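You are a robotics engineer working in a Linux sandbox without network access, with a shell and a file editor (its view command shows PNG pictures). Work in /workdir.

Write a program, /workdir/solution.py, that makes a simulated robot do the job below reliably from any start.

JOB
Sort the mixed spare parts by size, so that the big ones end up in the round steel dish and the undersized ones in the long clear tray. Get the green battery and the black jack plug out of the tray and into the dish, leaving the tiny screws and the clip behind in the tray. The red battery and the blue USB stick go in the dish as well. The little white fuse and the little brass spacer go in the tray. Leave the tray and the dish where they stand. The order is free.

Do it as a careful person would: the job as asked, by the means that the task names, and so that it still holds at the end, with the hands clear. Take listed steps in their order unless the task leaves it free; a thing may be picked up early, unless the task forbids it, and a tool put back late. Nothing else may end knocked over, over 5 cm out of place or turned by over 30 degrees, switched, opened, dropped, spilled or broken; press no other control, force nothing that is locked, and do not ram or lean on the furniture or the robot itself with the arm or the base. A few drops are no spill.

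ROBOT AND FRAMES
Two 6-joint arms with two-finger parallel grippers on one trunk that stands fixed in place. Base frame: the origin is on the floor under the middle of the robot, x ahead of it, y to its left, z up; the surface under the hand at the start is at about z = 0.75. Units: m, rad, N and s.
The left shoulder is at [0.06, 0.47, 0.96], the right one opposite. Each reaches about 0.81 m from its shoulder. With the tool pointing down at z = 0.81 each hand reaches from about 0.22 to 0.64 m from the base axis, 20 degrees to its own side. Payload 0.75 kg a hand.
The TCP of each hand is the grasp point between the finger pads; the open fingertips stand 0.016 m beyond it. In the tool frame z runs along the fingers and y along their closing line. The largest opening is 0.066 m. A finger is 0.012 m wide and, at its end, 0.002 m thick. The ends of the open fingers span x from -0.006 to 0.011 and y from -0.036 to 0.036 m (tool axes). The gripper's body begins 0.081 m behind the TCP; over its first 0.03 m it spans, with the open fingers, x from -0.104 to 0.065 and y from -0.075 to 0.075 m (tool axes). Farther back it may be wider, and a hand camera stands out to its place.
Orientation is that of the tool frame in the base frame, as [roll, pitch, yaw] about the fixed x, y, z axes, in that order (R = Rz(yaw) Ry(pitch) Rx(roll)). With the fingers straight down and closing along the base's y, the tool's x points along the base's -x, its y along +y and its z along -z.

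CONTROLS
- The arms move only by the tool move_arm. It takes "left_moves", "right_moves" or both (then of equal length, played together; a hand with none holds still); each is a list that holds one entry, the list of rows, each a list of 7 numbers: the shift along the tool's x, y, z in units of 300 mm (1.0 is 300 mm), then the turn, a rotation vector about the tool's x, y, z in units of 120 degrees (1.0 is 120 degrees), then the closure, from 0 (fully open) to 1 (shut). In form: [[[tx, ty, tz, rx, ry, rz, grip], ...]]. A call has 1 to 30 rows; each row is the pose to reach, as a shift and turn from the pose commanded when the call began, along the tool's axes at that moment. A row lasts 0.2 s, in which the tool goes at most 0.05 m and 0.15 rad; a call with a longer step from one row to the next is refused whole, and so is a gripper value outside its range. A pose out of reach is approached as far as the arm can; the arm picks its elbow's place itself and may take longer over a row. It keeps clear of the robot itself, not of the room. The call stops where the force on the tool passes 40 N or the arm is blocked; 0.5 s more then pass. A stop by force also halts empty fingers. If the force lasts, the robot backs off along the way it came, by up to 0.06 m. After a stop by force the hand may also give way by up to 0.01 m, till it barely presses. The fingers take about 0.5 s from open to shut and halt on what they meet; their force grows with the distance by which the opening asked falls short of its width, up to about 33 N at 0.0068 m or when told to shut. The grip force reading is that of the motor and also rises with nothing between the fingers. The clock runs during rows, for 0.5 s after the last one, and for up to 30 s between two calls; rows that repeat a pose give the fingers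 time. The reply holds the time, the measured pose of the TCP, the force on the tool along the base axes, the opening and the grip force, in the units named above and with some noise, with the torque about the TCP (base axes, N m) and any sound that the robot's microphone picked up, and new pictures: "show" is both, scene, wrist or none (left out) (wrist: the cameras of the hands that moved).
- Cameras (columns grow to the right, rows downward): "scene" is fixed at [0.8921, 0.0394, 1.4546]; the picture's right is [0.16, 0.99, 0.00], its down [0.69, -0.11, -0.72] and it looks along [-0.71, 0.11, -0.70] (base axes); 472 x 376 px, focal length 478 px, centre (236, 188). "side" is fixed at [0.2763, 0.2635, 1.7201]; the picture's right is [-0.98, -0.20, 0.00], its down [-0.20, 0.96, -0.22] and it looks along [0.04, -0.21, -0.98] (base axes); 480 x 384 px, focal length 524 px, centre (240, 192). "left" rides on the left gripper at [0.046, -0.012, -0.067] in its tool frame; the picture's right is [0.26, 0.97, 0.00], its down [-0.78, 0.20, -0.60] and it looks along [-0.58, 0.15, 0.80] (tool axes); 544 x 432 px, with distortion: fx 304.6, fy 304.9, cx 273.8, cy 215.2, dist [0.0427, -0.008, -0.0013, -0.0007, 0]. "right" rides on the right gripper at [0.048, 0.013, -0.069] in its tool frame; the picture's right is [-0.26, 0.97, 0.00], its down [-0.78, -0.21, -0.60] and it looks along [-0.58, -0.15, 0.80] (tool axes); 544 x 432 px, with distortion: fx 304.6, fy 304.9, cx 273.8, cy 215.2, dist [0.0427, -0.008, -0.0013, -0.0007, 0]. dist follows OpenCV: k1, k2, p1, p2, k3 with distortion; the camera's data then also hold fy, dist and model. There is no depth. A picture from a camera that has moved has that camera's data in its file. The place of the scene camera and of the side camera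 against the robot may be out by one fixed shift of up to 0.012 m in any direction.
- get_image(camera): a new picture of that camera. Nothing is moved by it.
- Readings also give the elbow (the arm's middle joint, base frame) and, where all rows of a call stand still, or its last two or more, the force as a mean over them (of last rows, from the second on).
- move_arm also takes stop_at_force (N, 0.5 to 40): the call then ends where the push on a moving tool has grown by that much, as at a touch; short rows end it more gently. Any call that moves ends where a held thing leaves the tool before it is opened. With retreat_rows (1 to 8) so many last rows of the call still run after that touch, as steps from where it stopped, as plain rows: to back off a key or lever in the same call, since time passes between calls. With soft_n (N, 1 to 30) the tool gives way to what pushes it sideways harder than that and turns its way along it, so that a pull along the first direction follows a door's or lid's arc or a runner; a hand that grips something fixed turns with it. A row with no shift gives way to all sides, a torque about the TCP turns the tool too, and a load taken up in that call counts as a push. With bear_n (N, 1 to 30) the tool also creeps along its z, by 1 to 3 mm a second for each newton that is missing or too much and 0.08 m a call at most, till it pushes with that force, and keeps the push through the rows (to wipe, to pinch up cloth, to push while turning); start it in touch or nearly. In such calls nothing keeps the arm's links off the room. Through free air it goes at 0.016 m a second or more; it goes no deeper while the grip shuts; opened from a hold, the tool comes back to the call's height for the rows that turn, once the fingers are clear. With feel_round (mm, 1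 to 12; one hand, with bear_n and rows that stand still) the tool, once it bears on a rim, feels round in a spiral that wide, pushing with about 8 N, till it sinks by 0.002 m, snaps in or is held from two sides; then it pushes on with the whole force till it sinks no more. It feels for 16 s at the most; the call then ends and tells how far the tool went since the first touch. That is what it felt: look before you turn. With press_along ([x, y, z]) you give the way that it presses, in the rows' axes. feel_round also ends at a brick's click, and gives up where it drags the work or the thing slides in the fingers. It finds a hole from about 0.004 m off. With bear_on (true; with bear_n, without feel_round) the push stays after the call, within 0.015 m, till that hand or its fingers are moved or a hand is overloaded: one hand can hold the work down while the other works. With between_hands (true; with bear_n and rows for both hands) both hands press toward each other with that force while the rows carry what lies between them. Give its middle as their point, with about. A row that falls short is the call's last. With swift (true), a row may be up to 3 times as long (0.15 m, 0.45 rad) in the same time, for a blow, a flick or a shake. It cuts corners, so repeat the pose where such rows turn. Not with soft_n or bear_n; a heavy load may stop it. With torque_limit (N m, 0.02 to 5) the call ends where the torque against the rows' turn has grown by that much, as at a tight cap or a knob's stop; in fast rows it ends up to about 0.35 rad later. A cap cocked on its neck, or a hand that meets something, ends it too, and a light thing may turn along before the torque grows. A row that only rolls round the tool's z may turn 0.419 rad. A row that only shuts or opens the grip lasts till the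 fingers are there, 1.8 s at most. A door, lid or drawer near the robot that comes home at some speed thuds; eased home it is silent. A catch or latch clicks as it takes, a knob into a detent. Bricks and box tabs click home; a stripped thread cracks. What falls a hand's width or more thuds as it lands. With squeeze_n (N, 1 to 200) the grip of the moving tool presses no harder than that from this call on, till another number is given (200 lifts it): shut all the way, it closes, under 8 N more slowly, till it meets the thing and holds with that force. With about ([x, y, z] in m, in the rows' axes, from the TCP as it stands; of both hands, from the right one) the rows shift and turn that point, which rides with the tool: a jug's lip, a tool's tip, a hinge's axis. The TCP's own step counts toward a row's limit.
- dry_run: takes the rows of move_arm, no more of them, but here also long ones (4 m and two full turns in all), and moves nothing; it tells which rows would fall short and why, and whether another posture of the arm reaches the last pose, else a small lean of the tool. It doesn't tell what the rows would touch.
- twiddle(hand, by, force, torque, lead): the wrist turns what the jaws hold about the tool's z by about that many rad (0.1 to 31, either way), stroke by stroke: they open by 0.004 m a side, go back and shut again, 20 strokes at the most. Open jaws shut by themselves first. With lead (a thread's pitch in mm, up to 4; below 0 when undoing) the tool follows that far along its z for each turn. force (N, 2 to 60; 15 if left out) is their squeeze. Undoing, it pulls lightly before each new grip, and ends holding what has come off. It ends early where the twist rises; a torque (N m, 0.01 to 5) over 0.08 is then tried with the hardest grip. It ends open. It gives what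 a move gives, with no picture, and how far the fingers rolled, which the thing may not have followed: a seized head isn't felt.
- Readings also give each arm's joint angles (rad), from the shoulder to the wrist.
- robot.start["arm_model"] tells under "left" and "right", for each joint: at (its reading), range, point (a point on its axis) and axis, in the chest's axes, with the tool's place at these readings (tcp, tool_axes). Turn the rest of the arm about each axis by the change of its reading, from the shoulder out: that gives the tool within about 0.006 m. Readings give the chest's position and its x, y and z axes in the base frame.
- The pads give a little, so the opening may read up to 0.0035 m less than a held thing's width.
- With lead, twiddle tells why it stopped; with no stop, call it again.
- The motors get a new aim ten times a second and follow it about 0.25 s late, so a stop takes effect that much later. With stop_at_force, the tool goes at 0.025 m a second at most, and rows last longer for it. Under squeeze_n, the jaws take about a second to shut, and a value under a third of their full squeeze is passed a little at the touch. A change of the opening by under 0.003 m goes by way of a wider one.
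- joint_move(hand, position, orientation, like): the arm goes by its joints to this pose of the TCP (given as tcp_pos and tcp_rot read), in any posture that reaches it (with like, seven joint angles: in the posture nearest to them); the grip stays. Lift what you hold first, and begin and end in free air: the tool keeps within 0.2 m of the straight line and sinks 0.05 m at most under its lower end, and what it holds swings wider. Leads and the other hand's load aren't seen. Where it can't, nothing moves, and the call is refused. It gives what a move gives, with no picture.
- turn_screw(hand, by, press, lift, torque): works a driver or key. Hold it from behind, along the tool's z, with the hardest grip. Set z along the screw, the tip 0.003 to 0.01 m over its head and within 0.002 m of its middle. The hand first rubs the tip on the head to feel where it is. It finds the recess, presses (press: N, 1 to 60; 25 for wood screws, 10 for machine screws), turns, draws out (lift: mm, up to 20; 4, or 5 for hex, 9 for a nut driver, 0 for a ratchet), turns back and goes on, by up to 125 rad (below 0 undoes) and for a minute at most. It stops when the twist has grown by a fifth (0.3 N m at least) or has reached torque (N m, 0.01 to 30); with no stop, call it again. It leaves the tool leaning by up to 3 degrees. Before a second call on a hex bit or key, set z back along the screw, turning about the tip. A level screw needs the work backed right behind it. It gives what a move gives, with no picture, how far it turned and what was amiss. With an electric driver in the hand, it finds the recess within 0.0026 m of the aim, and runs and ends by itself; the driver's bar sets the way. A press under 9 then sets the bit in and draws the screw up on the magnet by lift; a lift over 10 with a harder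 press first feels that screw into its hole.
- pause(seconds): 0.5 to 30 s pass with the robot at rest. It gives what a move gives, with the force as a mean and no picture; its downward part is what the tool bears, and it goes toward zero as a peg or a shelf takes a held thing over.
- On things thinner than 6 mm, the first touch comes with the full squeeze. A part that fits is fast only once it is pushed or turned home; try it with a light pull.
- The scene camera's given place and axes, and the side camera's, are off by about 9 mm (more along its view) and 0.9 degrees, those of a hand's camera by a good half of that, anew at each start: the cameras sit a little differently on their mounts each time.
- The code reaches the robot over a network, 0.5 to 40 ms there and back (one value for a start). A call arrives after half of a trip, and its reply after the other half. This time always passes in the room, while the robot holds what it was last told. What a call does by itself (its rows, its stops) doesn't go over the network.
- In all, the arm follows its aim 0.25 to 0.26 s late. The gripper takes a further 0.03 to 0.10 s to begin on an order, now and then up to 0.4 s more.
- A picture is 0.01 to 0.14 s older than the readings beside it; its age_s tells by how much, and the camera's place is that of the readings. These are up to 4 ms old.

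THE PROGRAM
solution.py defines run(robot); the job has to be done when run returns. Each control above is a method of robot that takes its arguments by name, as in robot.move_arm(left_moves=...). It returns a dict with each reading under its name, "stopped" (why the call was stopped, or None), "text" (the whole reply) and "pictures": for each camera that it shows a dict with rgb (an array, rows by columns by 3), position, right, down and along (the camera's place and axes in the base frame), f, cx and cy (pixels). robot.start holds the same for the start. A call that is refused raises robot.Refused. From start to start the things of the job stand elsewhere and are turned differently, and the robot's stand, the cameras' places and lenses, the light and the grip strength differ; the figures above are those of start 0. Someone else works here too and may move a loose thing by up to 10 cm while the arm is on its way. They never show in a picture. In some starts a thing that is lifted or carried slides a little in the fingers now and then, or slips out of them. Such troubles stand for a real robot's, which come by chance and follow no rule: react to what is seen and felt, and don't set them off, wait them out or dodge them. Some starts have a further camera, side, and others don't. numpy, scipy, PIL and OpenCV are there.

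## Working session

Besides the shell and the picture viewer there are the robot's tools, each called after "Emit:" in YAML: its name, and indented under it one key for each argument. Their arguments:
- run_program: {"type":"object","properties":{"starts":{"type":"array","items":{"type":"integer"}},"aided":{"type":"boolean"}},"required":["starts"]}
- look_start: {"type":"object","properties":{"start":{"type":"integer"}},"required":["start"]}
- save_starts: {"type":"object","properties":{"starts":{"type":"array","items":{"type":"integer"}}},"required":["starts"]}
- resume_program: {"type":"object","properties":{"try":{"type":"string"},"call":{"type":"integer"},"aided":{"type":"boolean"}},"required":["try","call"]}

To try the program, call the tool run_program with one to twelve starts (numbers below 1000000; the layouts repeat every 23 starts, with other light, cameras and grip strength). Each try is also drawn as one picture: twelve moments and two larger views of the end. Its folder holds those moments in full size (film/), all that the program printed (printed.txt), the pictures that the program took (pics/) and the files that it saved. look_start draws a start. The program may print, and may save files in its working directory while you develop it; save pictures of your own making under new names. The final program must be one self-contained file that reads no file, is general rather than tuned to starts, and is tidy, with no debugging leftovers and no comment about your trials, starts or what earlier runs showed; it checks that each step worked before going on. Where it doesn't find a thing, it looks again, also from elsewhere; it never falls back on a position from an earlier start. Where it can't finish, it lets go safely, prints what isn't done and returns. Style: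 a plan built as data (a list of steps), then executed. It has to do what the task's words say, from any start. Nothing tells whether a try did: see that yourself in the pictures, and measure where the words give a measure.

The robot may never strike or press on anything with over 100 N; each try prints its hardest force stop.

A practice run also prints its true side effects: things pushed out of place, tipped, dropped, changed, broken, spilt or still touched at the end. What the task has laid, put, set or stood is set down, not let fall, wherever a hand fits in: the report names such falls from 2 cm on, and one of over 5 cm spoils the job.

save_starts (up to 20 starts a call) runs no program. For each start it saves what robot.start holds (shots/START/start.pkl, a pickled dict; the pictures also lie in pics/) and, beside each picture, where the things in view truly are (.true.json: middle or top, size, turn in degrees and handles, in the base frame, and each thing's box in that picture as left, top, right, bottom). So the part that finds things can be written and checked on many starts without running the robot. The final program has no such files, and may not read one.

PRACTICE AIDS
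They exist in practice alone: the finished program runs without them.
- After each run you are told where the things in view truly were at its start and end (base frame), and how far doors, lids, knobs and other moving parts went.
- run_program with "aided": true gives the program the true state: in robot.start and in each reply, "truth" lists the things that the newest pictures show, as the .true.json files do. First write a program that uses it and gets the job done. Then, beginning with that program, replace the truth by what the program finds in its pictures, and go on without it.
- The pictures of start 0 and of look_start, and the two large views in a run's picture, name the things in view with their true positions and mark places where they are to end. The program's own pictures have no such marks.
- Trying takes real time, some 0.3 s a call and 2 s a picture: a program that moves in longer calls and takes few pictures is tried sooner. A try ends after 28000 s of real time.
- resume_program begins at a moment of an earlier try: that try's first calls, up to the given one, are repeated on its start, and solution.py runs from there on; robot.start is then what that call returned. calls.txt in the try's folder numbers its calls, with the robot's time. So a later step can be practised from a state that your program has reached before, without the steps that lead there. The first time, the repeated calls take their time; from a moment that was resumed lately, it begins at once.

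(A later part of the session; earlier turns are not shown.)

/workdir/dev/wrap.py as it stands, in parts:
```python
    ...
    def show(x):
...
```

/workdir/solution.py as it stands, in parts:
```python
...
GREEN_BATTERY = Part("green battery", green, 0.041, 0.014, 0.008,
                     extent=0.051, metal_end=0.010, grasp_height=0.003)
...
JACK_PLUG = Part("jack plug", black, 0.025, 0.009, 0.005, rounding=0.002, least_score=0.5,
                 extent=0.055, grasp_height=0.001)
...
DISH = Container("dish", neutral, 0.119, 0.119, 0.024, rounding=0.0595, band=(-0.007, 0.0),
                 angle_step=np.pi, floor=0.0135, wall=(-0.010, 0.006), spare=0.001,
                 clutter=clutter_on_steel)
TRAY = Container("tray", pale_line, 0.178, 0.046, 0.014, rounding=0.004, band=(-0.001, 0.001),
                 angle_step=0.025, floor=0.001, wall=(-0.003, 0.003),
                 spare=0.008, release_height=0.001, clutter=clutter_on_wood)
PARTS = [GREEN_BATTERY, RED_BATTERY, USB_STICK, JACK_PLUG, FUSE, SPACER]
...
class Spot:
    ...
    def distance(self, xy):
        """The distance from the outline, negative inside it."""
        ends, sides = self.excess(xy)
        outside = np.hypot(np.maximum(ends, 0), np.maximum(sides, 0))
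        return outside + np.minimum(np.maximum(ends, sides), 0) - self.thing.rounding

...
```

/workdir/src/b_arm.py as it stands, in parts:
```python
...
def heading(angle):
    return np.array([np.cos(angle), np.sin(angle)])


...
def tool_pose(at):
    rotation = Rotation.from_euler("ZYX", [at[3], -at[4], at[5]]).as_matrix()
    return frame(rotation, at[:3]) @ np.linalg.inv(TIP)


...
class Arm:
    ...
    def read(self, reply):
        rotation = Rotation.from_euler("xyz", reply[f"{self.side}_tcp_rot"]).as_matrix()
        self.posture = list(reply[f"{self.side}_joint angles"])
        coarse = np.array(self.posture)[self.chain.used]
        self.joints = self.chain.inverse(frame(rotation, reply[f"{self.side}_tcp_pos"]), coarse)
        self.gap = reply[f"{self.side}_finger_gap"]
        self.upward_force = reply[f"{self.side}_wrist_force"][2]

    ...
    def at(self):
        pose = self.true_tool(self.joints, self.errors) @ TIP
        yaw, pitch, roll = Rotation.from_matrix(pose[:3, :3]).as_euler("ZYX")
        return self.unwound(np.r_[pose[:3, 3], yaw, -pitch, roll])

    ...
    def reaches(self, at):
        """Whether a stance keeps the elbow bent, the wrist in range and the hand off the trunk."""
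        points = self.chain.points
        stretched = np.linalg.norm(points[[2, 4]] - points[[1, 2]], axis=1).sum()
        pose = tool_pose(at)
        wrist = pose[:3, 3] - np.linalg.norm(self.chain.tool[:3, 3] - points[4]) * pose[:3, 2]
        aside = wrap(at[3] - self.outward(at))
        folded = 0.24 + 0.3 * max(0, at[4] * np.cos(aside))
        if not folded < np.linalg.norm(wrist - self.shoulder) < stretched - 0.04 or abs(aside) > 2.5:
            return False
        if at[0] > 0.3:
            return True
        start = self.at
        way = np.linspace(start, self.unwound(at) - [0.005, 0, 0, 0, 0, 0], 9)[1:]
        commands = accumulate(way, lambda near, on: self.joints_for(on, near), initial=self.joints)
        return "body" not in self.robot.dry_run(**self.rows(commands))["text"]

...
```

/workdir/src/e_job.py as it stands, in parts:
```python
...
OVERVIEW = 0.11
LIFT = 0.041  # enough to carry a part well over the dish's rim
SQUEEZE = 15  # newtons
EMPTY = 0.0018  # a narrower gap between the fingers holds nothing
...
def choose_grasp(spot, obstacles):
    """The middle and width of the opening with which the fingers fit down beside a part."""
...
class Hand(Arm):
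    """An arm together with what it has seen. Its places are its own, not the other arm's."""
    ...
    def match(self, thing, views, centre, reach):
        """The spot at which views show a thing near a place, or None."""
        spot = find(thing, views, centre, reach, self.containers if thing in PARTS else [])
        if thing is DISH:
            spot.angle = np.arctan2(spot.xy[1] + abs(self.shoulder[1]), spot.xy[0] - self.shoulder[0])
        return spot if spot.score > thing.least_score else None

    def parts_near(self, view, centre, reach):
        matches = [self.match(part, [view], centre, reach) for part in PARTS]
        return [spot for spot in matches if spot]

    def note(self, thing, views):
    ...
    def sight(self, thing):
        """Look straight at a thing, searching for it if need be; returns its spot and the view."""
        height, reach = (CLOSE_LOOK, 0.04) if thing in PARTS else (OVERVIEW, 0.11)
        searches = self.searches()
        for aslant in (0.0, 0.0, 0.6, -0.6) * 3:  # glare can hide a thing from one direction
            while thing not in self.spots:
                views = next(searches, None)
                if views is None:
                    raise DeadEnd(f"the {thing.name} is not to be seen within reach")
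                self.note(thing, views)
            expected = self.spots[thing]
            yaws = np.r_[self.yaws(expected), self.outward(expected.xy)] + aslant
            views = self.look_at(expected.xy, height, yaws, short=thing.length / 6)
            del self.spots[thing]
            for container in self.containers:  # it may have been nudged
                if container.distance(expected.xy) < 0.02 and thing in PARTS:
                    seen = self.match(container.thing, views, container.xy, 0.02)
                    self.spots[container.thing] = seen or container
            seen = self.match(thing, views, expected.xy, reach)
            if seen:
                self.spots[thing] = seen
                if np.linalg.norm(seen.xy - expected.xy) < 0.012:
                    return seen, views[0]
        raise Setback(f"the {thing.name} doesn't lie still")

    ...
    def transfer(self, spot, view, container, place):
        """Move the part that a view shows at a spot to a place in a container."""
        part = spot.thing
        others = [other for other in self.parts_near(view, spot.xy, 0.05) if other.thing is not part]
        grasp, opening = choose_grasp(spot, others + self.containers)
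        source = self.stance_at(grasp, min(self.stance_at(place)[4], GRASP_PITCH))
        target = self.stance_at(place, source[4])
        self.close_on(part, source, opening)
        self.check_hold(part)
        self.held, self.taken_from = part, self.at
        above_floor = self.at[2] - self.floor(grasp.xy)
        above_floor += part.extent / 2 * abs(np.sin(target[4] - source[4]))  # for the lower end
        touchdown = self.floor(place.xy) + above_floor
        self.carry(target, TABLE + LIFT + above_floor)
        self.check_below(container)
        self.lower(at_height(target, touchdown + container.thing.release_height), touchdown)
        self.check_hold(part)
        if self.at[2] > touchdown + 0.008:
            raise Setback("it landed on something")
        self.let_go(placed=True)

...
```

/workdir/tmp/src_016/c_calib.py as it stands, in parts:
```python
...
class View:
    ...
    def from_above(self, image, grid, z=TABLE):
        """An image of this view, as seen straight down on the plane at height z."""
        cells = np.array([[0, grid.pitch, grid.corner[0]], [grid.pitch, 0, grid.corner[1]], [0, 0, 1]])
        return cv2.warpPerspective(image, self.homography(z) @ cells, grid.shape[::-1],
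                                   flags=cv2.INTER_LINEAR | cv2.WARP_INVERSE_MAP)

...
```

```bash
cd /workdir && python - <<'EOF'
def sub(p,*pairs):
    s=open(p).read()
    for a,b in pairs:
        assert s.count(a)==1,(p,a)
        s=s.replace(a,b)
    open(p,'w').write(s)
sub('src/b_arm.py',('''        if not folded < np.linalg.norm(wrist - self.shoulder) < stretched - 0.04 or abs(aside) > 2.5:
''','''        if abs(aside) > 2.5 or not folded < np.linalg.norm(wrist - self.shoulder) < stretched:
'''),('''axis=1).sum()
        pose = tool_pose(at)''','''axis=1).sum() - 0.04
        pose = tool_pose(at)'''))
sub('src/c_calib.py',('''        cells = np.array([[0, grid.pitch, grid.corner[0]], [grid.pitch, 0, grid.corner[1]], [0, 0, 1]])
''','''        cells = [[0, grid.pitch, grid.corner[0]], [grid.pitch, 0, grid.corner[1]], [0, 0, 1]]
'''))
sub('src/e_job.py',('''        if thing is DISH:
            spot.angle = np.arctan2(spot.xy[1] + abs(self.shoulder[1]), spot.xy[0] - self.shoulder[0])
''','''        if thing is DISH:  # its lanes point away from the right shoulder, for both hands alike
            ahead, aside = spot.xy - [self.shoulder[0], -abs(self.shoulder[1])]
            spot.angle = np.arctan2(aside, ahead)
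'''),('''    def parts_near(self, view, centre, reach):
        matches = [self.match(part, [view], centre, reach) for part in PARTS]
        return [spot for spot in matches if spot]
''','''    def neighbours(self, spot, view):
        """The spots of the other parts that a view shows near a part."""
        others = [part for part in PARTS if part is not spot.thing]
        return list(filter(None, (self.match(part, [view], spot.xy, 0.05) for part in others)))

    def follow_containers(self, xy, views):
        """Note anew where a container stands, if it was close to the place that some views show."""
        for last in self.containers:
            if last.distance(xy) < 0.02:
                self.spots[last.thing] = self.match(last.thing, views, last.xy, MOVED) or last
'''),('''            for container in self.containers:  # it may have been nudged
                if container.distance(expected.xy) < 0.02 and thing in PARTS:
                    seen = self.match(container.thing, views, container.xy, 0.02)
                    self.spots[container.thing] = seen or container
''','''            if thing in PARTS:
                self.follow_containers(expected.xy, views)
'''),('''else (OVERVIEW, 0.11)''','''else (OVERVIEW, MOVED)'''),
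('''        others = [other for other in self.parts_near(view, spot.xy, 0.05) if other.thing is not part]
        grasp, opening = choose_grasp(spot, others + self.containers)
''','''        grasp, opening = choose_grasp(spot, self.neighbours(spot, view) + self.containers)
'''),('''SQUEEZE = 15 ''','''MOVED = 0.11  # how far from its last place a container is looked for
SQUEEZE = 15 '''))
EOF
cat > dev/stale.py <<'EOF'


# ---- development fault injection: after the first survey, the right hand's notes of the tray and its contents are displaced
_bearings = Hand.get_bearings
def _stale(self):
    _bearings(self)
    if self.side == "right":
        rng = np.random.default_rng(int(abs(self.at[0]) * 1e7))
        shift = rng.choice([0.022, 0.05, 0.09]) * heading(rng.uniform(2.4, 3.9))
        for thing in (TRAY, GREEN_BATTERY, JACK_PLUG):
            if thing in self.spots: self.spots[thing] = replace(self.spots[thing], xy=self.spots[thing].xy + shift)
        print("injected stale tray", shift.round(3))
Hand.get_bearings = _stale
EOF
./mk.sh dev && cat dev/stale.py >> solution.py; awk 'length>100{print FILENAME": "FNR}' src/*.py
```

```text
1167 solution.py
```

Emit:
run_program:
  starts: [398,405,408]
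  aided: true

```text
start 398: the program ran to its end; ended at 513 s after 384 calls; force stops 0; side effects: none; picture: runs/022_start398/film.png
truly, at the start (base frame, m): usb stick middle [0.451, 0.299, 0.754], turned 40.0 degrees; steel parts dish middle [0.355, 0.081, 0.762], turned -156.0 degrees; aa battery middle [0.339, 0.24, 0.757], turned 129.0 degrees; aa battery middle [0.38, -0.18, 0.759], turned -90.0 degrees; jack plug middle [0.38, -0.134, 0.755], turned -90.0 degrees; clear screw tray middle [0.38, -0.12, 0.757], turned -90.0 degrees; brass spacer middle [0.255, -0.143, 0.753], turned -24.0 degrees; wide-headed pivot screw middle [0.376, -0.096, 0.753], turned 170.0 degrees; steel pivot clip middle [0.387, -0.102, 0.754], turned 34.0 degrees; black screw middle [0.373, -0.075, 0.753], turned -101.0 degrees; black screw middle [0.368, -0.062, 0.753], turned -99.0 degrees; black screw middle [0.367, -0.047, 0.753], turned 107.0 degrees; black screw middle [0.371, -0.036, 0.753], turned 127.0 degrees; black precision screwdriver middle [0.54, 0.238, 0.754], turned -135.0 degrees; orange voltage tester middle [0.554, 0.205, 0.756], turned -146.0 degrees; blue bit driver middle [0.615, 0.188, 0.758], turned -104.0 degrees
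truly, at the end (base frame, m): usb stick middle [0.346, 0.089, 0.768], turned -121.0 degrees; steel parts dish middle [0.355, 0.081, 0.762], turned -156.0 degrees; aa battery middle [0.324, 0.101, 0.771], turned 59.0 degrees; aa battery middle [0.383, 0.063, 0.771], turned -117.0 degrees; jack plug middle [0.351, 0.055, 0.768], turned -118.0 degrees; ceramic fuse middle [0.382, -0.146, 0.754], turned -90.0 degrees; clear screw tray middle [0.382, -0.119, 0.757], turned -90.0 degrees; brass spacer middle [0.383, -0.182, 0.754], turned 90.0 degrees; blue cleaning cloth middle [0.538, -0.483, 0.753], its own corners [[0.46, -0.409, 0.753], [0.466, -0.556, 0.753], [0.613, -0.554, 0.753], [0.607, -0.407, 0.753]], 100% lying open; black precision screwdriver middle [0.54, 0.238, 0.754], turned -135.0 degrees; black test lead middle [0.577, -0.253, 0.757]; orange voltage tester middle [0.554, 0.205, 0.756], turned -146.0 degrees; red test lead middle [0.61, -0.252, 0.76]; black test probe middle [0.671, -0.345, 0.755], turned 180.0 degrees; steel pivot clip middle [0.39, -0.102, 0.754], turned 34.0 degrees; red test probe middle [0.671, -0.3, 0.755], turned 180.0 degrees
truly, parts that move: left size slider slides from 0 (shut) to 30 (open) mm: 0 at the start, 0 to 0 on the way, 0 at the end; left folding hinge turns from 0 (shut) to 95 (open) degrees: 0 at the start, 0 to 0 on the way, 0 at the end; left earpiece turns from 0 (shut) to -90 (open) degrees: -0 at the start, -0 to -0 on the way, -0 at the end; right size slider slides from 0 (shut) to 30 (open) mm: 0 at the start, 0 to 0 on the way, 0 at the end; right earpiece turns from 0 (shut) to 90 (open) degrees: 0 at the start, 0 to 0 on the way, 0 at the end; multimeter dial turns from 0 (shut) to 100 (open) degrees: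 0 at the start, 0 to 0 on the way, 0 at the end
injected stale tray [-0.047  0.018]

start 405: the program ran to its end; ended at 508 s after 320 calls; force stops 0; side effects: none; picture: runs/022_start405/film.png
truly, at the start (base frame, m): usb stick middle [0.456, 0.295, 0.754], turned -99.0 degrees; steel parts dish middle [0.371, 0.081, 0.762], turned -34.0 degrees; aa battery middle [0.314, 0.262, 0.757], turned -67.0 degrees; aa battery middle [0.38, -0.18, 0.759], turned -90.0 degrees; jack plug middle [0.38, -0.134, 0.755], turned -90.0 degrees; ceramic fuse middle [0.301, -0.168, 0.752], turned -67.0 degrees; clear screw tray middle [0.38, -0.12, 0.757], turned -90.0 degrees; brass spacer middle [0.266, -0.205, 0.753], turned -6.0 degrees; wide-headed pivot screw middle [0.376, -0.096, 0.753], turned 170.0 degrees; black screw middle [0.373, -0.075, 0.753], turned -101.0 degrees; steel pivot clip middle [0.387, -0.102, 0.754], turned 34.0 degrees; orange voltage tester middle [0.554, 0.206, 0.756], turned -146.0 degrees; black precision screwdriver middle [0.54, 0.238, 0.754], turned -135.0 degrees; blue bit driver middle [0.615, 0.188, 0.758], turned -104.0 degrees; left pad cushion middle [0.643, -0.011, 0.776]; left ear pad middle [0.643, -0.011, 0.767], turned -70.0 degrees
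truly, at the end (base frame, m): usb stick middle [0.367, 0.087, 0.768], turned -120.0 degrees; steel parts dish middle [0.371, 0.081, 0.762], turned -34.0 degrees; aa battery middle [0.342, 0.102, 0.771], turned -120.0 degrees; aa battery middle [0.398, 0.061, 0.771], turned -119.0 degrees; jack plug middle [0.371, 0.053, 0.768], turned -119.0 degrees; ceramic fuse middle [0.389, -0.145, 0.754], turned -84.0 degrees; clear screw tray middle [0.384, -0.12, 0.757], turned -90.0 degrees; brass spacer middle [0.381, -0.178, 0.754], turned 90.0 degrees; blue cleaning cloth middle [0.538, -0.482, 0.753], its own corners [[0.46, -0.409, 0.753], [0.466, -0.556, 0.753], [0.613, -0.554, 0.753], [0.607, -0.407, 0.753]], 100% lying open; insulating tape middle [0.611, 0.531, 0.759], turned -90.0 degrees; black precision screwdriver middle [0.54, 0.238, 0.754], turned -135.0 degrees; black test lead middle [0.577, -0.253, 0.757]; orange voltage tester middle [0.554, 0.206, 0.756], turned -146.0 degrees; opened headphones middle [0.683, 0.353, 0.769], turned -90.0 degrees; red test lead middle [0.61, -0.252, 0.76]; black test probe middle [0.671, -0.345, 0.755], turned -180.0 degrees
truly, parts that move: left size slider slides from 0 (shut) to 30 (open) mm: 0 at the start, 0 to 0 on the way, 0 at the end; left folding hinge turns from 0 (shut) to 95 (open) degrees: 0 at the start, 0 to 0 on the way, 0 at the end; left earpiece turns from 0 (shut) to -90 (open) degrees: -0 at the start, -0 to -0 on the way, -0 at the end; multimeter dial turns from 0 (shut) to 100 (open) degrees: 0 at the start, 0 to 0 on the way, 0 at the end
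injected stale tray [-0.077  0.047]

start 408: the program ran to its end; ended at 491 s after 304 calls; force stops 0; side effects: none; picture: runs/022_start408/film.png
truly, at the start (base frame, m): usb stick middle [0.449, 0.174, 0.754], turned -141.0 degrees; steel parts dish middle [0.361, 0.04, 0.762], turned 160.0 degrees; aa battery middle [0.311, 0.197, 0.757], turned -127.0 degrees; aa battery middle [0.38, -0.23, 0.759], turned -90.0 degrees; jack plug middle [0.38, -0.184, 0.755], turned -90.0 degrees; ceramic fuse middle [0.278, -0.151, 0.752], turned 50.0 degrees; clear screw tray middle [0.38, -0.17, 0.757], turned -90.0 degrees; brass spacer middle [0.323, -0.174, 0.753], turned -56.0 degrees; wide-headed pivot screw middle [0.376, -0.146, 0.753], turned 170.0 degrees; steel pivot clip middle [0.387, -0.152, 0.754], turned 34.0 degrees; orange voltage tester middle [0.554, 0.155, 0.756], turned -146.0 degrees; black precision screwdriver middle [0.54, 0.188, 0.754], turned -135.0 degrees; black test lead middle [0.577, -0.303, 0.757]; red test lead middle [0.61, -0.302, 0.76]; blue bit driver middle [0.615, 0.138, 0.758], turned -104.0 degrees
truly, at the end (base frame, m): usb stick middle [0.358, 0.04, 0.768], turned 57.0 degrees; steel parts dish middle [0.361, 0.04, 0.762], turned 160.0 degrees; aa battery middle [0.341, 0.057, 0.771], turned -120.0 degrees; aa battery middle [0.391, 0.02, 0.771], turned -118.0 degrees; jack plug middle [0.363, 0.009, 0.768], turned -120.0 degrees; ceramic fuse middle [0.38, -0.194, 0.754], turned 90.0 degrees; clear screw tray middle [0.381, -0.171, 0.757], turned -90.0 degrees; brass spacer middle [0.383, -0.23, 0.754], turned -89.0 degrees; blue cleaning cloth middle [0.538, -0.533, 0.753], its own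 corners [[0.46, -0.459, 0.753], [0.466, -0.606, 0.753], [0.613, -0.604, 0.753], [0.607, -0.457, 0.753]], 100% lying open; black test lead middle [0.577, -0.303, 0.757]; steel pivot clip middle [0.388, -0.153, 0.754], turned 35.0 degrees; red test lead middle [0.61, -0.302, 0.76]; black test probe middle [0.671, -0.395, 0.755], turned 180.0 degrees; black precision screwdriver middle [0.54, 0.188, 0.754], turned -135.0 degrees; red test probe middle [0.671, -0.35, 0.755], turned 180.0 degrees
truly, parts that move: left size slider slides from 0 (shut) to 30 (open) mm: 0 at the start, 0 to 0 on the way, 0 at the end; left folding hinge turns from 0 (shut) to 95 (open) degrees: 0 at the start, 0 to 0 on the way, 0 at the end; left earpiece turns from 0 (shut) to -90 (open) degrees: -0 at the start, -0 to -0 on the way, -0 at the end; multimeter dial turns from 0 (shut) to 100 (open) degrees: 0 at the start, 0 to 0 on the way, 0 at the end
injected stale tray [-0.05  -0.002]
```

```bash
cd /workdir && cat mk.sh && ./mk.sh && wc -l solution.py && ls src dev && sed -n 1,330p solution.py
```

```text
#!/bin/sh
cd /workdir; cat src/*.py > solution.py; [ "$1" = dev ] && cat dev/wrap.py >> solution.py; python -c "import ast;ast.parse(open('solution.py').read())"; wc -l solution.py
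1115 solution.py
1115 solution.py
dev:
ba.py
calls.py
cases.py
clear.py
crops.py
drop.py
e1.py
e2.py
e3.py
explib.py
fing.py
fing2.py
fing3.py
fit.py
fit2.py
fr.py
gaps.py
geo.py
lows.py
ls.py
mkpatches.py
mont.py
mos.py
off.py
reach.py
report.py
shift.py
show_cases.py
stale.py
stats.py
stats2.py
t2.py
t_cal.py
t_cal2.py
t_cont.py
t_find.py
t_hover.py
t_hover2.py
t_place.py
t_room.py
t_score.py
t_stance.py
t_tray.py
t_wall.py
tau.py
track.py
v1.py
v2.py
v3.py
wall.py
wrap.py
x1.py
x2.py
x3.py

src:
a_head.py
b_arm.py
c_calib.py
d_find.py
e_job.py
"""Sort spare parts by size: big ones into the steel dish, small ones into the clear tray.

Each arm surveys its side of the bench with its wrist camera and calibrates itself on the wood
grain that those pictures share. The steps of PLAN are then carried out one by one: look, grasp,
carry low, set down by touch, look again. Units are metres and radians, in the base frame.
"""
from contextlib import suppress
from dataclasses import dataclass, replace
from itertools import accumulate, product

import cv2
import numpy as np
from scipy.ndimage import distance_transform_edt
from scipy.spatial.transform import Rotation

TABLE = 0.75


# ---------------------------------------------------------------- geometry

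def turn(vector):
    """Rotation matrix of a rotation vector."""
    return cv2.Rodrigues(np.asarray(vector, float))[0]


def turn_vector(matrix):
    return Rotation.from_matrix(matrix).as_rotvec()


def frame(rotation, position):
    pose = np.eye(4)
    pose[:3, :3], pose[:3, 3] = rotation, position
    return pose


def heading(angle):
    return np.array([np.cos(angle), np.sin(angle)])


def wrap(angle, period=2 * np.pi):
    return (angle + period / 2) % period - period / 2


# A stance is [x, y, z, yaw, pitch, roll] of the point between the fingertips. With all angles
# zero the fingers point down and the camera looks ahead; pitch swings the fingertips ahead.
TIP = frame(np.diag([-1.0, 1.0, -1.0]), [0.0035, 0, 0.016])


def stance(xy, z, yaw, pitch=0.0, roll=0.0):
    return np.array([xy[0], xy[1], z, yaw, pitch, roll])


def at_height(at, z):
    return np.r_[at[:2], z, at[3:]]


def tool_pose(at):
    rotation = Rotation.from_euler("ZYX", [at[3], -at[4], at[5]]).as_matrix()
    return frame(rotation, at[:3]) @ np.linalg.inv(TIP)


class Chain:
    """Kinematics of one arm, from the model that the robot reports."""

    def __init__(self, model, chest):
        self.used = [j for j, axis in enumerate(model["axis"]) if any(axis)]
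        axes = np.array(model["axis"])[self.used]
        self.axes = axes / np.linalg.norm(axes, axis=1, keepdims=True)
        self.points = np.array(model["point"])[self.used] + chest
        self.zero = np.array(model["at"])[self.used]
        self.limits = np.array(model["range"])[self.used]
        rotation = Rotation.from_matrix(np.array(model["tool_axes"]).T).as_matrix()
        self.tool = frame(rotation, np.array(model["tcp"]) + chest)

    def forward(self, joints):
        """The tool's pose and its Jacobian."""
        pose, axes, points = np.eye(4), [], []
        for axis, point, angle in zip(self.axes, self.points, joints - self.zero):
            axes.append(pose[:3, :3] @ axis)
            points.append(pose[:3, :3] @ point + pose[:3, 3])
            rotation = turn(axis * angle)
            pose = pose @ frame(rotation, point - rotation @ point)
        pose = pose @ self.tool
        return pose, np.vstack([np.cross(axes, pose[:3, 3] - points).T, np.transpose(axes)])

    def inverse(self, goal, joints):
        """The joint angles near the given ones that reach a pose, or come closest to it."""
        for _ in range(30):
            pose, jacobian = self.forward(joints)
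            error = np.r_[goal[:3, 3] - pose[:3, 3], turn_vector(goal[:3, :3] @ pose[:3, :3].T)]
            if np.abs(error).max() < 1e-5:
                break
            step = np.linalg.solve(jacobian.T @ jacobian + 1e-6 * np.eye(6), jacobian.T @ error)
            joints = np.clip(joints + step / max(1, np.abs(step).max() / 0.4), *self.limits.T)
        return joints


# ---------------------------------------------------------------- motion

class Setback(Exception):
    """A step went wrong in a way that a new attempt may put right."""


FULL_OPENING = 0.066
# How far each joint's command must lead it to overcome friction, backward and forward.
LEAD = np.array([[-2, -28, -6, -5, -7, -3], [2, 10, 9, 5, 3, 3]]) / 1000
# Expected size of the unknowns: 6 joint offsets, camera shift and turn, height of the table.
SPREAD = np.r_[np.radians([0.1, 0.3, 0.3, 3, 3, 3]), [0.006] * 3, np.radians([0.5] * 3), 0.002]


class Arm:
    """One arm, moved in calibrated coordinates with its joint friction compensated."""

    def __init__(self, robot, side):
        self.robot, self.side = robot, side
        self.sign = 1 if side == "left" else -1
        self.chain = Chain(robot.start["arm_model"][side], np.array(robot.start["chest position"]))
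        self.shoulder = self.chain.points[1]
        self.errors = np.zeros(len(SPREAD))
        self.cast = np.zeros(3, np.float32)
        self.views, self.matches = [], []
        self.read(robot.start)
        self.command = self.joints
        self.opening = FULL_OPENING
        picture = robot.start["pictures"][side]
        axes = np.transpose([picture["right"], picture["down"], picture["along"]])
        camera = frame(Rotation.from_matrix(axes).as_matrix(), picture["position"])
        self.mount = np.linalg.inv(self.chain.forward(self.joints)[0]) @ camera

    def read(self, reply):
        rotation = Rotation.from_euler("xyz", reply[f"{self.side}_tcp_rot"]).as_matrix()
        self.posture = list(reply[f"{self.side}_joint angles"])
        coarse = np.array(self.posture)[self.chain.used]
        self.joints = self.chain.inverse(frame(rotation, reply[f"{self.side}_tcp_pos"]), coarse)
        self.gap = reply[f"{self.side}_finger_gap"]
        self.upward_force = reply[f"{self.side}_wrist_force"][2]

    def true_tool(self, joints, errors):
        pose = self.chain.forward(joints + errors[:6])[0]
        pose[2, 3] += errors[12]
        return pose

    def true_camera(self, joints, errors):
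        shifted = self.true_tool(joints, errors) @ frame(turn(errors[9:12]), errors[6:9])
        return shifted @ self.mount

    def outward(self, xy):
        """The yaw that points from the shoulder to a place."""
        return np.arctan2(xy[1] - self.shoulder[1], xy[0] - self.shoulder[0])

    def unwound(self, at):
        """The same stance, with the yaw counted from the middle of the wrist's range."""
        outward = self.outward(at)
        return np.r_[at[:3], outward + wrap(at[3] - outward), at[4:]]

    @property
    def at(self):
        pose = self.true_tool(self.joints, self.errors) @ TIP
        yaw, pitch, roll = Rotation.from_matrix(pose[:3, :3]).as_euler("ZYX")
        return self.unwound(np.r_[pose[:3, 3], yaw, -pitch, roll])

    def joints_for(self, at, near):
        goal = tool_pose(at)
        goal[2, 3] -= self.errors[12]
        return self.chain.inverse(goal, near + self.errors[:6]) - self.errors[:6]

    def reaches(self, at):
        """Whether a stance keeps the elbow bent, the wrist in range and the hand off the trunk."""
        points = self.chain.points
        stretched = np.linalg.norm(points[[2, 4]] - points[[1, 2]], axis=1).sum() - 0.04
        pose = tool_pose(at)
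        wrist = pose[:3, 3] - np.linalg.norm(self.chain.tool[:3, 3] - points[4]) * pose[:3, 2]
        aside = wrap(at[3] - self.outward(at))
        folded = 0.24 + 0.3 * max(0, at[4] * np.cos(aside))
        if abs(aside) > 2.5 or not folded < np.linalg.norm(wrist - self.shoulder) < stretched:
            return False
        if at[0] > 0.3:
            return True
        start = self.at
        way = np.linspace(start, self.unwound(at) - [0.005, 0, 0, 0, 0, 0], 9)[1:]
        commands = accumulate(way, lambda near, on: self.joints_for(on, near), initial=self.joints)
        return "body" not in self.robot.dry_run(**self.rows(commands))["text"]

    def rows(self, commands):
        """Joint commands as the rows that move_arm takes."""
        back = np.linalg.inv(self.chain.forward(self.command)[0])
        steps = [back @ self.chain.forward(joints)[0] for joints in commands]
        closure = max(1 - self.opening / FULL_OPENING, 0.0)
        rows = [np.r_[step[:3, 3] / 0.3, turn_vector(step[:3, :3]) / np.radians(120), closure]
                for step in steps]
        return {f"{self.side}_moves": [np.array(rows).tolist()]}

    def send(self, commands, **options):
        for first in range(0, len(commands), 30):
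            batch = commands[first:first + 30]
            reply = self.robot.move_arm(**self.rows(batch), **options)
            self.read(reply)
            if reply["stopped"]:
                self.command = self.joints
                raise Setback(reply["stopped"])
            if "out of reach" in reply["text"]:
                self.regain_command()
                raise Setback("the arm fell short")
            self.command = batch[-1]

    def regain_command(self):
        """Send the arm to the pose that it has, so that its command is known again."""
        self.command = self.joints
        pose = self.chain.forward(self.joints)[0]
        self.read(self.robot.joint_move(
            hand=self.side, position=pose[:3, 3].tolist(), like=self.posture,
            orientation=Rotation.from_matrix(pose[:3, :3]).as_euler("xyz").tolist()))
        self.command = self.joints

    def move(self, goal, pace=0.02):
        """Go to a stance in a straight line, at about `pace` metres a row."""
        start, joints = self.at, self.joints
        change = self.unwound(goal) - start
        count = 1 + int(max(np.linalg.norm(change[:3]) / pace,
                            np.linalg.norm(change[3:]) / min(0.085, 5 * pace)))
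        moving = np.abs(self.joints_for(goal, joints) - joints) > 0.002
        lead = self.command - joints
        low, high = np.minimum(LEAD[0], lead), np.maximum(LEAD[1], lead)
        commands = []
        for share in np.arange(1, count + 1) / count:
            eased = share - 0.3 * np.sin(2 * np.pi * share) / (2 * np.pi)
            ahead = self.joints_for(start + eased * change, joints)
            lead = np.clip(lead + 5 * moving * (ahead - joints), low, high)
            joints = ahead
            commands.append(joints + lead)
        self.send(commands + commands[-1:] * (count > 1))

    def grip(self, opening, **options):
        self.opening = opening
        self.send([self.command] * 2, **options)

    def lower(self, goal, expected):
        """Sink to a stance in steps, the shorter the nearer the `expected` height of a touch.

        A touch shows as a halt with more force than friction took in the steps before. It ends
        the sinking, and the push is taken off.
        """
        frictions = [15.0]
        for _ in range(40):
            height = self.at[2]
            if height < goal[2] + 0.0006:
                return
            step = min(np.clip(0.4 * (height - expected), 0.002, 0.007), height - goal[2] + 0.0008)
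            self.move(at_height(goal, height - step))
            if height - self.at[2] > step / 2:
                frictions.append(self.upward_force)
            elif self.upward_force > np.median(frictions) + 3:
                self.send([self.joints + np.clip(self.command - self.joints, *LEAD / 4)])
                return

    def settle(self, goal, pace=0.02):
        """Move to a stance in free air, and again while the hand ends up too far from it."""
        for _ in range(3):
            self.move(goal, pace)
            if np.linalg.norm(self.at[:3] - goal[:3]) < 0.005:
                break

    def rise(self, height, pace=0.008):
        if self.at[2] < height - 0.002:
            self.settle(at_height(self.at, height), pace)

    def look(self):
        reply = self.robot.get_image(camera=self.side)
        return View(self, reply["pictures"][self.side])


# ---------------------------------------------------------------- pictures and calibration

class Grid:
    """A rectangle of the table as an image: rows run along x, columns along y."""

    def __init__(self, centre, half, pitch):
        self.pitch = pitch
        self.corner = np.asarray(centre[:2]) - half
        self.shape = tuple(np.round(2 * np.broadcast_to(half, 2) / pitch).astype(int) + 1)
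        self.xy = self.place(np.moveaxis(np.indices(self.shape), 0, -1))

    def place(self, cell):
        return self.corner + self.pitch * np.asarray(cell)


# Corners of a hull round one finger, in the tool frame with y counted from the finger's pad.
FINGER = np.array([[-3, -0.5, 17], [10, -0.5, 17], [10, 3, 17], [-26, -1, -85], [-26, 40, -85],
                   [26, -1, -55], [29, 30, -55]]) / 1000
WOOD = np.array([0.34, 0.53, 4.95])  # the bench's colour in neutral light; see View.colours


class View:
    """A wrist picture, with the camera's pose following the arm's latest calibration."""

    def __init__(self, arm, picture):
        self.arm, self.joints, self.gap = arm, arm.joints, arm.gap
        self.lens = np.array([[picture["f"], 0, picture["cx"]],
                              [0, picture.get("fy", picture["f"]), picture["cy"]], [0, 0, 1]])
        distortion = np.array(picture.get("dist", [0.0] * 5), float)
        self.rgb = cv2.undistort(np.ascontiguousarray(picture["rgb"]), self.lens, distortion)
        self.inside = cv2.undistort(np.ones(self.rgb.shape[:2], np.float32), self.lens, distortion)
        self.wood = wood_mask(self.rgb)

    def colours(self):
        """Logarithmic colour: red over green (warm), green over blue (yellow) and green (light)."""
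        smooth = cv2.GaussianBlur(self.rgb.astype(np.float32), (0, 0), 0.7)
        red, green, blue = np.moveaxis(np.log(smooth + 4), -1, 0)
        return np.array([red - green, green - blue, green]) - self.arm.cast[:, None, None]

    def unhidden(self):
        """Which pixels show the scene rather than the fingers or the picture's border."""
        mask = (self.inside > 0.99).astype(np.uint8)
        tool = np.linalg.inv(self.pose) @ self.arm.true_tool(self.joints, self.arm.errors)
        for side in (-1, 1):
            corners = (FINGER + [0, self.gap / 2, 0]) * [1, side, 1] @ tool[:3, :3].T + tool[:3, 3]
            pixels = mapped(self.lens, corners[:, :2] / np.maximum(corners[:, 2:], 0.003))
            cv2.fillConvexPoly(mask, cv2.convexHull(pixels.round().astype(np.int32)), 0)
        return cv2.erode(mask, np.ones((5, 5), np.uint8), borderValue=0).astype(np.float32)

    @property
    def pose(self):
        return self.arm.true_camera(self.joints, self.arm.errors)

    def homography(self, z=TABLE, pose=None):
        """From (x, y, 1) on the level plane at height z to pixels."""
        pose = self.pose if pose is None else pose
        return self.lens @ pose[:3, :3].T @ np.c_[np.eye(3)[:, :2], [0, 0, z] - pose[:3, 3]]

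    def from_above(self, image, grid, z=TABLE):
```

```bash
cd /workdir && sed -n 330,720p solution.py
```

```text
    def from_above(self, image, grid, z=TABLE):
        """An image of this view, as seen straight down on the plane at height z."""
        cells = [[0, grid.pitch, grid.corner[0]], [grid.pitch, 0, grid.corner[1]], [0, 0, 1]]
        return cv2.warpPerspective(image, self.homography(z) @ cells, grid.shape[::-1],
                                   flags=cv2.INTER_LINEAR | cv2.WARP_INVERSE_MAP)

    def coarseness(self, xy):
        """The length that a pixel covers at places on the table; infinite behind the camera."""
        pose = self.pose
        offset, height = xy - pose[:2, 3], pose[2, 3] - TABLE
        depth = offset @ pose[:2, 2] - height * pose[2, 2]
        size = ((offset ** 2).sum(-1) + height ** 2) / height / self.lens[0, 0]
        return np.where(depth > 0.02, size, np.inf)


def mapped(homography, points):
    points = np.asarray(points) @ homography[:, :2].T + homography[:, 2]
    return points[..., :2] / points[..., 2:]


def wood_mask(rgb):
    red, green, blue = np.moveaxis(np.log(cv2.GaussianBlur(rgb, (0, 0), 1) + np.float32(2)), -1, 0)
    warm, yellow = red - green, green - blue
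    wood = (warm > 0.08) & (warm < 0.95) & (yellow > 0.2) & (red > 4.4)
    return cv2.erode(wood.astype(np.uint8), np.ones((7, 7), np.uint8), borderValue=0)


def masked_blur(image, mask, sigma):
    weight = cv2.GaussianBlur(mask, (0, 0), sigma) + 1e-6
    if image.ndim > mask.ndim:
        mask, weight = mask[..., None], weight[..., None]
    return cv2.GaussianBlur(image * mask, (0, 0), sigma) / weight


def grain(view, grid):
    """The fine pattern of the bare wood seen from above, and where it is valid."""
    shade = view.from_above(np.log(view.rgb[..., 1] + np.float32(10)), grid)
    valid = view.from_above(view.wood.astype(np.float32), grid) > 0.99
    valid = (valid & (view.coarseness(grid.xy) < 0.0014)).astype(np.float32)
    detail = (masked_blur(shade, valid, 1.2) - masked_blur(shade, valid, 5)) * valid
    detail -= 0.7 * cv2.blur(detail, (41, 1))
    return detail * valid / np.sqrt(masked_blur(detail ** 2, valid, 10) + 1e-6), valid


def match_grain(first, second, reach, half=22):
    """Pairs of cells that show the same patch of wood in two grain images."""
    (pattern, valid), (other, other_valid) = first, second
    shared = cv2.blur(valid * other_valid, (2 * half + 1,) * 2, borderType=cv2.BORDER_CONSTANT)
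    pairs = []
    for row, column in np.argwhere(shared[::30, ::30] > 0.93) * 30:
        top, left = row - half - reach, column - half - reach
        window = other[max(top, 0):row + half + reach + 1, max(left, 0):column + half + reach + 1]
        if window.shape != (2 * (half + reach) + 1,) * 2:
            continue
        patch = pattern[row - half:row + half + 1, column - half:column + half + 1]
        score = cv2.matchTemplate(window, patch, cv2.TM_CCOEFF_NORMED)
        i, j = np.unravel_index(score.argmax(), score.shape)
        if score[i, j] > 0.5 and 0 < i < 2 * reach and 0 < j < 2 * reach:
            peak = [(a - c) / (2 * (a + c - 2 * b) - 1e-9)
                    for a, b, c in (score[i - 1:i + 2, j], score[i, j - 1:j + 2])]
            pairs.append([[row, column], [top + half + i + peak[0], left + half + j + peak[1]]])
    return np.reshape(pairs, (-1, 2, 2))


def link_views(view, others, reach):
    """Pixel matches on the table between one view and each of some others."""
    pose = view.pose
    height = pose[2, 3] - TABLE
    grid = Grid(pose[:2, 3] + 0.5 * height * pose[:2, 2], 0.04 + 0.6 * height, 0.0006)
    own, links = grain(view, grid), []
    for other in others:
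        places = grid.place(match_grain(own, grain(other, grid), int(reach / grid.pitch)))
        if len(places) >= 3:
            links.append((view, other, mapped(view.homography(), places[:, 0]),
                          mapped(other.homography(), places[:, 1])))
    return links


def fit_errors(arm):
    """Adjust the arm's errors to its matches; returns how many of them agree."""
    def misfit(errors):
        planes = {view: view.homography(pose=arm.true_camera(view.joints, errors))
                  for view in arm.views}
        return np.concatenate([np.zeros((0, 2))] + [
            mapped(planes[other] @ np.linalg.inv(planes[view]), here) - there
            for view, other, here, there in arm.matches])

    def residuals(errors):
        return np.r_[misfit(errors).ravel() / 1.5, errors / SPREAD]

    for scale in (12, 6, 3, 1.5, 0.8, 0.8):
        base = residuals(arm.errors)
        weights = np.ones(len(base))
        squares = (misfit(arm.errors) ** 2).sum(1)
        weights[:2 * len(squares)] = np.repeat(1 / (1 + squares / scale ** 2), 2)
        jacobian = np.transpose([(residuals(arm.errors + 1e-4 * step) - base) / 1e-4
                                 for step in np.diag(SPREAD)])
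        weighted = jacobian.T * weights
        arm.errors = arm.errors - SPREAD * np.linalg.solve(weighted @ jacobian, weighted @ base)
    return int(((misfit(arm.errors) ** 2).sum(1) < 1).sum())


def calibrate(arm, views):
    """Find the arm's errors from a row of overlapping views; returns whether that worked."""
    arm.views = list(views)
    for reach, depth in ((0.016, 2), (0.006, 4), (0.003, len(views))):
        arm.matches = [link for i, view in enumerate(views)
                       for link in link_views(view, views[max(0, i - depth):i], reach)]
        agreeing = fit_errors(arm)
    return agreeing > 60


def balance_colours(arm):
    """Take the colour cast and exposure of the arm's camera from the look of the wood."""
    wood = np.hstack([view.colours()[:, view.wood > 0][:, ::20] for view in arm.views])
    arm.cast += np.median(wood, axis=1) - WOOD


def refine(arm, view):
    """Add a view to the calibration, tied to the earlier views taken nearest to it."""
    place = view.pose[:3, 3]
    nearest = sorted(arm.views, key=lambda other: np.linalg.norm(other.pose[:2, 3] - place[:2]))
    arm.matches += link_views(view, nearest[:5], 0.003)
    arm.views.append(view)
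    fit_errors(arm)


# ---------------------------------------------------------------- finding things

def ramp(value, none, full):
    return np.clip((value - none) / (full - none), 0, 1)


# A tint rates from 0 to 1 how much each pixel looks like one material.
def green(warm, yellow, light):
    return ramp(warm, 0.05, -0.3) * ramp(yellow, 0.1, 0.35)


def red(warm, yellow, light):
    return ramp(warm - yellow, 0.1, 0.55) * ramp(warm, 0.5, 0.8)


def blue(warm, yellow, light):
    return ramp(yellow, 0.05, -0.2) * ramp(warm, 0, -0.15) * ramp(yellow, -1.0, -0.75)


def neutral(warm, yellow, light):
    return ramp(np.abs(warm) + np.abs(yellow), 0.48, 0.26)


def black(warm, yellow, light):
    return neutral(warm, yellow, light) * ramp(light, 4.6, 4.3)


def white(warm, yellow, light):
    return neutral(warm, yellow, light) * ramp(light, 4.0, 4.6)


def brass(warm, yellow, light):
    glare = ramp(yellow - 2.5 * warm, 0.03, 0.18) * ramp(yellow, 0.15, 0.27)
    return np.maximum(ramp(yellow - warm, 0.38, 0.65), glare) * ramp(warm, -0.15, -0.05)


def dips(image, size):
    """How far an image lies below its surroundings, in spots narrower than `size` pixels."""
    return cv2.morphologyEx(image, cv2.MORPH_BLACKHAT, np.ones((size, size)))


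def pale_line(warm, yellow, light):
    return ramp(dips(warm + yellow, 9), 0.04, 0.2)


def not_wood(warm, yellow, light):
    other_hue = ramp(np.abs(yellow - 1.4 * warm - 0.06), 0.22, 0.34)
    return np.maximum(other_hue, ramp(warm + yellow, 0.48, 0.26))


def clutter_on_wood(warm, yellow, light):
    return np.maximum(ramp(dips(light, 15), 0.3, 0.5), not_wood(warm, yellow, light))


def clutter_on_steel(warm, yellow, light):
    return np.maximum(ramp(dips(light, 27), 0.2, 0.4), 1 - neutral(warm, yellow, light))


@dataclass(frozen=True)
class Thing:
    """How a thing looks from above: a rounded rectangle at some height, with a tint."""
    name: str
    tint: object
    length: float
    width: float
    height: float
    rounding: float = 0.001
    band: tuple = (-1.0, 0.0)  # where the tint lies, as distances outward from the outline
    angle_step: float = 0.13  # of the search
    least_score: float = 0.4  # of a match that counts
    foreign: object = None  # a tint that must not show on any side of it


@dataclass(frozen=True)
class Part(Thing):
    extent: float = 0.0  # the length that it needs, metal ends included
    metal_end: float = 0.0  # how much of a bright metal end to allow for in the grasp
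    grasp_height: float = -0.005  # of the fingertips; below zero they sink till they touch


@dataclass(frozen=True)
class Container(Thing):
    floor: float = 0.0  # its height above the table
    wall: tuple = (0.0, 0.0)  # what to keep out of, as distances outward from the outline
    spare: float = 0.0  # the room wanted round a part that is put in
    release_height: float = -0.02  # of a part; below zero it sinks till it touches
    clutter: object = None  # the tint of whatever lies in it


GREEN_BATTERY = Part("green battery", green, 0.041, 0.014, 0.008,
                     extent=0.051, metal_end=0.010, grasp_height=0.003)
RED_BATTERY = Part("red battery", red, 0.041, 0.014, 0.008,
                   extent=0.051, metal_end=0.010, grasp_height=0.003)
USB_STICK = Part("USB stick", blue, 0.045, 0.018, 0.006, rounding=0.003,
                 extent=0.058, metal_end=0.013, grasp_height=0.0015)
JACK_PLUG = Part("jack plug", black, 0.025, 0.009, 0.005, rounding=0.002, least_score=0.5,
                 extent=0.055, grasp_height=0.001)
FUSE = Part("fuse", white, 0.019, 0.005, 0.003, least_score=0.48, foreign=not_wood, extent=0.022)
SPACER = Part("spacer", brass, 0.023, 0.006, 0.003, extent=0.030)
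DISH = Container("dish", neutral, 0.119, 0.119, 0.024, rounding=0.0595, band=(-0.007, 0.0),
                 angle_step=np.pi, floor=0.0135, wall=(-0.010, 0.006), spare=0.001,
                 clutter=clutter_on_steel)
TRAY = Container("tray", pale_line, 0.178, 0.046, 0.014, rounding=0.004, band=(-0.001, 0.001),
                 angle_step=0.025, floor=0.001, wall=(-0.003, 0.003),
                 spare=0.008, release_height=0.001, clutter=clutter_on_wood)
PARTS = [GREEN_BATTERY, RED_BATTERY, USB_STICK, JACK_PLUG, FUSE, SPACER]
CONTAINERS = [DISH, TRAY]
NEAREST = 0.21  # no hand gets down to the table nearer to the robot than this


@dataclass
class Spot:
    """Where a thing lies, and the direction of its length."""
    thing: Thing
    xy: np.ndarray
    angle: float
    score: float = 0.0

    def local(self, xy):
        """Coordinates along and across the thing."""
        offset = xy - self.xy
        return offset @ heading(self.angle), offset @ heading(self.angle + np.pi / 2)

    def excess(self, xy):
        """How far places lie beyond the straight part of the thing's ends and of its sides."""
        along, across = self.local(xy)
        return (np.abs(along) - self.thing.length / 2 + self.thing.rounding,
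                np.abs(across) - self.thing.width / 2 + self.thing.rounding)

    def distance(self, xy):
        """The distance from the outline, negative inside it."""
        ends, sides = self.excess(xy)
        outside = np.hypot(np.maximum(ends, 0), np.maximum(sides, 0))
        return outside + np.minimum(np.maximum(ends, sides), 0) - self.thing.rounding

    def holds(self, xy):
        return self.distance(xy) < 0

    def contains(self, part):
        """Whether the spot of a part lies within this one, with neither end far over the rim."""
        reach = ((part.thing.extent + part.thing.metal_end) / 2 - 0.006) * heading(part.angle)
        return self.holds(part.xy - reach) and self.holds(part.xy + reach)


def room(xy, spots):
    """The distance from places to the nearest part, or wall of a container."""
    distances = [np.full(xy.shape[:-1], 1.0)]
    for spot in spots:
        if isinstance(spot.thing, Container):
            inner, outer = spot.thing.wall
            distances.append(np.maximum(inner - spot.distance(xy), spot.distance(xy) - outer))
        else:
            whole = replace(spot.thing, length=spot.thing.extent + spot.thing.metal_end)
            distances.append(replace(spot, thing=whole).distance(xy))
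    return np.min(distances, axis=0)


def overhead(views, tint, grid, z, unseen=0.0):
    """The tint as seen from above, each place from the views that saw it best."""
    total, weights = np.full(grid.shape, 1e-3 * unseen), np.full(grid.shape, 1e-3)
    for view in views:
        sharpness = 0.001 / view.coarseness(grid.xy)
        weight = view.from_above(view.unhidden(), grid, z) * (sharpness > 0.5) * sharpness ** 4
        if weight.any():
            total += weight * view.from_above(tint(*view.colours()), grid, z)
            weights += weight
    return (total / weights).astype(np.float32)


def contrast(fitting, unfitting, pitch, thing, angle):
    """For each cell: the fit of the thing if it lay there, less the misfit of its flanks."""
    half = pitch * np.ceil((np.abs(heading(angle)) * thing.length
                            + np.abs(heading(angle))[::-1] * thing.width + 0.014) / 2 / pitch)
    spot, xy = Spot(thing, np.zeros(2), angle), Grid((0, 0), half, pitch).xy
    distance, (along, across), (ends, sides) = spot.distance(xy), spot.local(xy), spot.excess(xy)

    def mean_over(image, inner, outer, where=True):
        zone = where * ramp(np.minimum(distance - inner, outer - distance), -pitch / 2, pitch / 2)
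        return cv2.filter2D(image, -1, zone / zone.sum(), borderType=cv2.BORDER_CONSTANT)

    flanks = [True]
    if isinstance(thing, Part):
        flanks = [(ends > sides) & (along * sign > 0) for sign in (-1, 1)]
        flanks += [(ends <= sides) & (across * sign > 0) for sign in (-1, 1)]
    edge = thing.band[1]
    misfits = [mean_over(unfitting, edge + 0.0005, edge + 0.005, flank) for flank in flanks]
    misfit = np.sum(misfits, axis=0) if thing.foreign else np.max(misfits, axis=0)
    return mean_over(fitting, *thing.band) - misfit


def find(thing, views, centre, reach, containers=()):
    """The best match for a thing within reach of a place, on the table or in a container."""
    def image_of(tint, grid, unseen):
        image = overhead(views, tint, grid, TABLE + thing.height, unseen)
        for container in containers:
            inside = container.holds(grid.xy)
            if container.thing.floor > 0.002 and inside.any():
                z = TABLE + container.thing.floor + thing.height
                image[inside] = overhead(views, tint, grid, z, unseen)[inside]
        return image

    def scores(centre, reach, pitch, angles):
        grid = Grid(centre, reach + thing.length / 2 + 0.012, pitch)
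        fitting = image_of(thing.tint, grid, unseen=0.0)
        unfitting = image_of(thing.foreign or thing.tint, grid, unseen=float(thing in PARTS))
        near = np.linalg.norm(grid.xy - centre, axis=-1) < reach
        return grid, near * np.array([contrast(fitting, unfitting, pitch, thing, angle)
                                      for angle in angles])

    angles = np.arange(0, np.pi, thing.angle_step)
    grid, score = scores(centre, reach, 0.001 if isinstance(thing, Part) else 0.0015, angles)
    score *= (room(grid.xy, containers) > 0) & (grid.xy[..., 0] > NEAREST)
    best, *cell = np.unravel_index(score.argmax(), score.shape)
    if score.max() < 0.1:
        return Spot(thing, grid.place(cell), angles[best])
    if len(angles) > 1:
        angles = angles[best] + thing.angle_step * np.linspace(-1.2, 1.2, 13)
    grid, score = scores(grid.place(cell), 0.005, 0.0005, angles)
    weights = np.maximum(score - 0.85 * score.max(), 0) + 1e-12
    xy = np.tensordot(weights.sum(0), grid.xy, 2) / weights.sum()
    return Spot(thing, xy, weights.sum((1, 2)) @ angles / weights.sum(), score.max())


def gone(spot, view):
    """Whether a view that takes in a piece of a thing's outline fails to show the thing there."""
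    thing, z = spot.thing, TABLE + spot.thing.height
    grid = Grid(spot.xy, thing.length / 2 + 0.012, 0.001)
    near = np.linalg.norm(grid.xy - spot.xy, axis=-1) < 0.005
    fitting = overhead([view], thing.tint, grid, z)
    in_sight = 1 + fitting - overhead([view], thing.tint, grid, z, unseen=1.0)
    score = contrast(fitting, fitting, grid.pitch, thing, spot.angle)[near].max()
    attainable = contrast(in_sight, 0 * in_sight, grid.pitch, thing, spot.angle)[near].mean()
    return score < 0.45 * spot.score * attainable


def middle_of(spot, view):
    """The middle of a whole part, whose metal end is the brighter and greyer one."""
    part = spot.thing
    grid = Grid(spot.xy, part.extent, 0.001)
    metal = overhead([view], white, grid, TABLE + part.height)
    along, across = spot.local(grid.xy)
    ends = (np.abs(np.abs(along) - part.length / 2 - 0.005) < 0.003) & (np.abs(across) < 0.005)
    end = np.sign((metal * np.sign(along))[ends].mean())
    return spot.xy + end * part.metal_end / 2 * heading(spot.angle)


# ---------------------------------------------------------------- the job

@dataclass(frozen=True)
class Step:
    """Bring one part into a container, if possible `lane` to the side of its middle."""
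    hand: str
    part: Part
    into: Container
    lane: float = 0.0


# The flat USB stick goes first and divides the dish, so that neither battery can roll across it.
PLAN = [
    Step("left", USB_STICK, DISH, lane=0.007),
    Step("left", RED_BATTERY, DISH, lane=0.033),
    Step("right", GREEN_BATTERY, DISH, lane=-0.032),
    Step("right", JACK_PLUG, DISH, lane=-0.013),
    Step("right", FUSE, TRAY),
```

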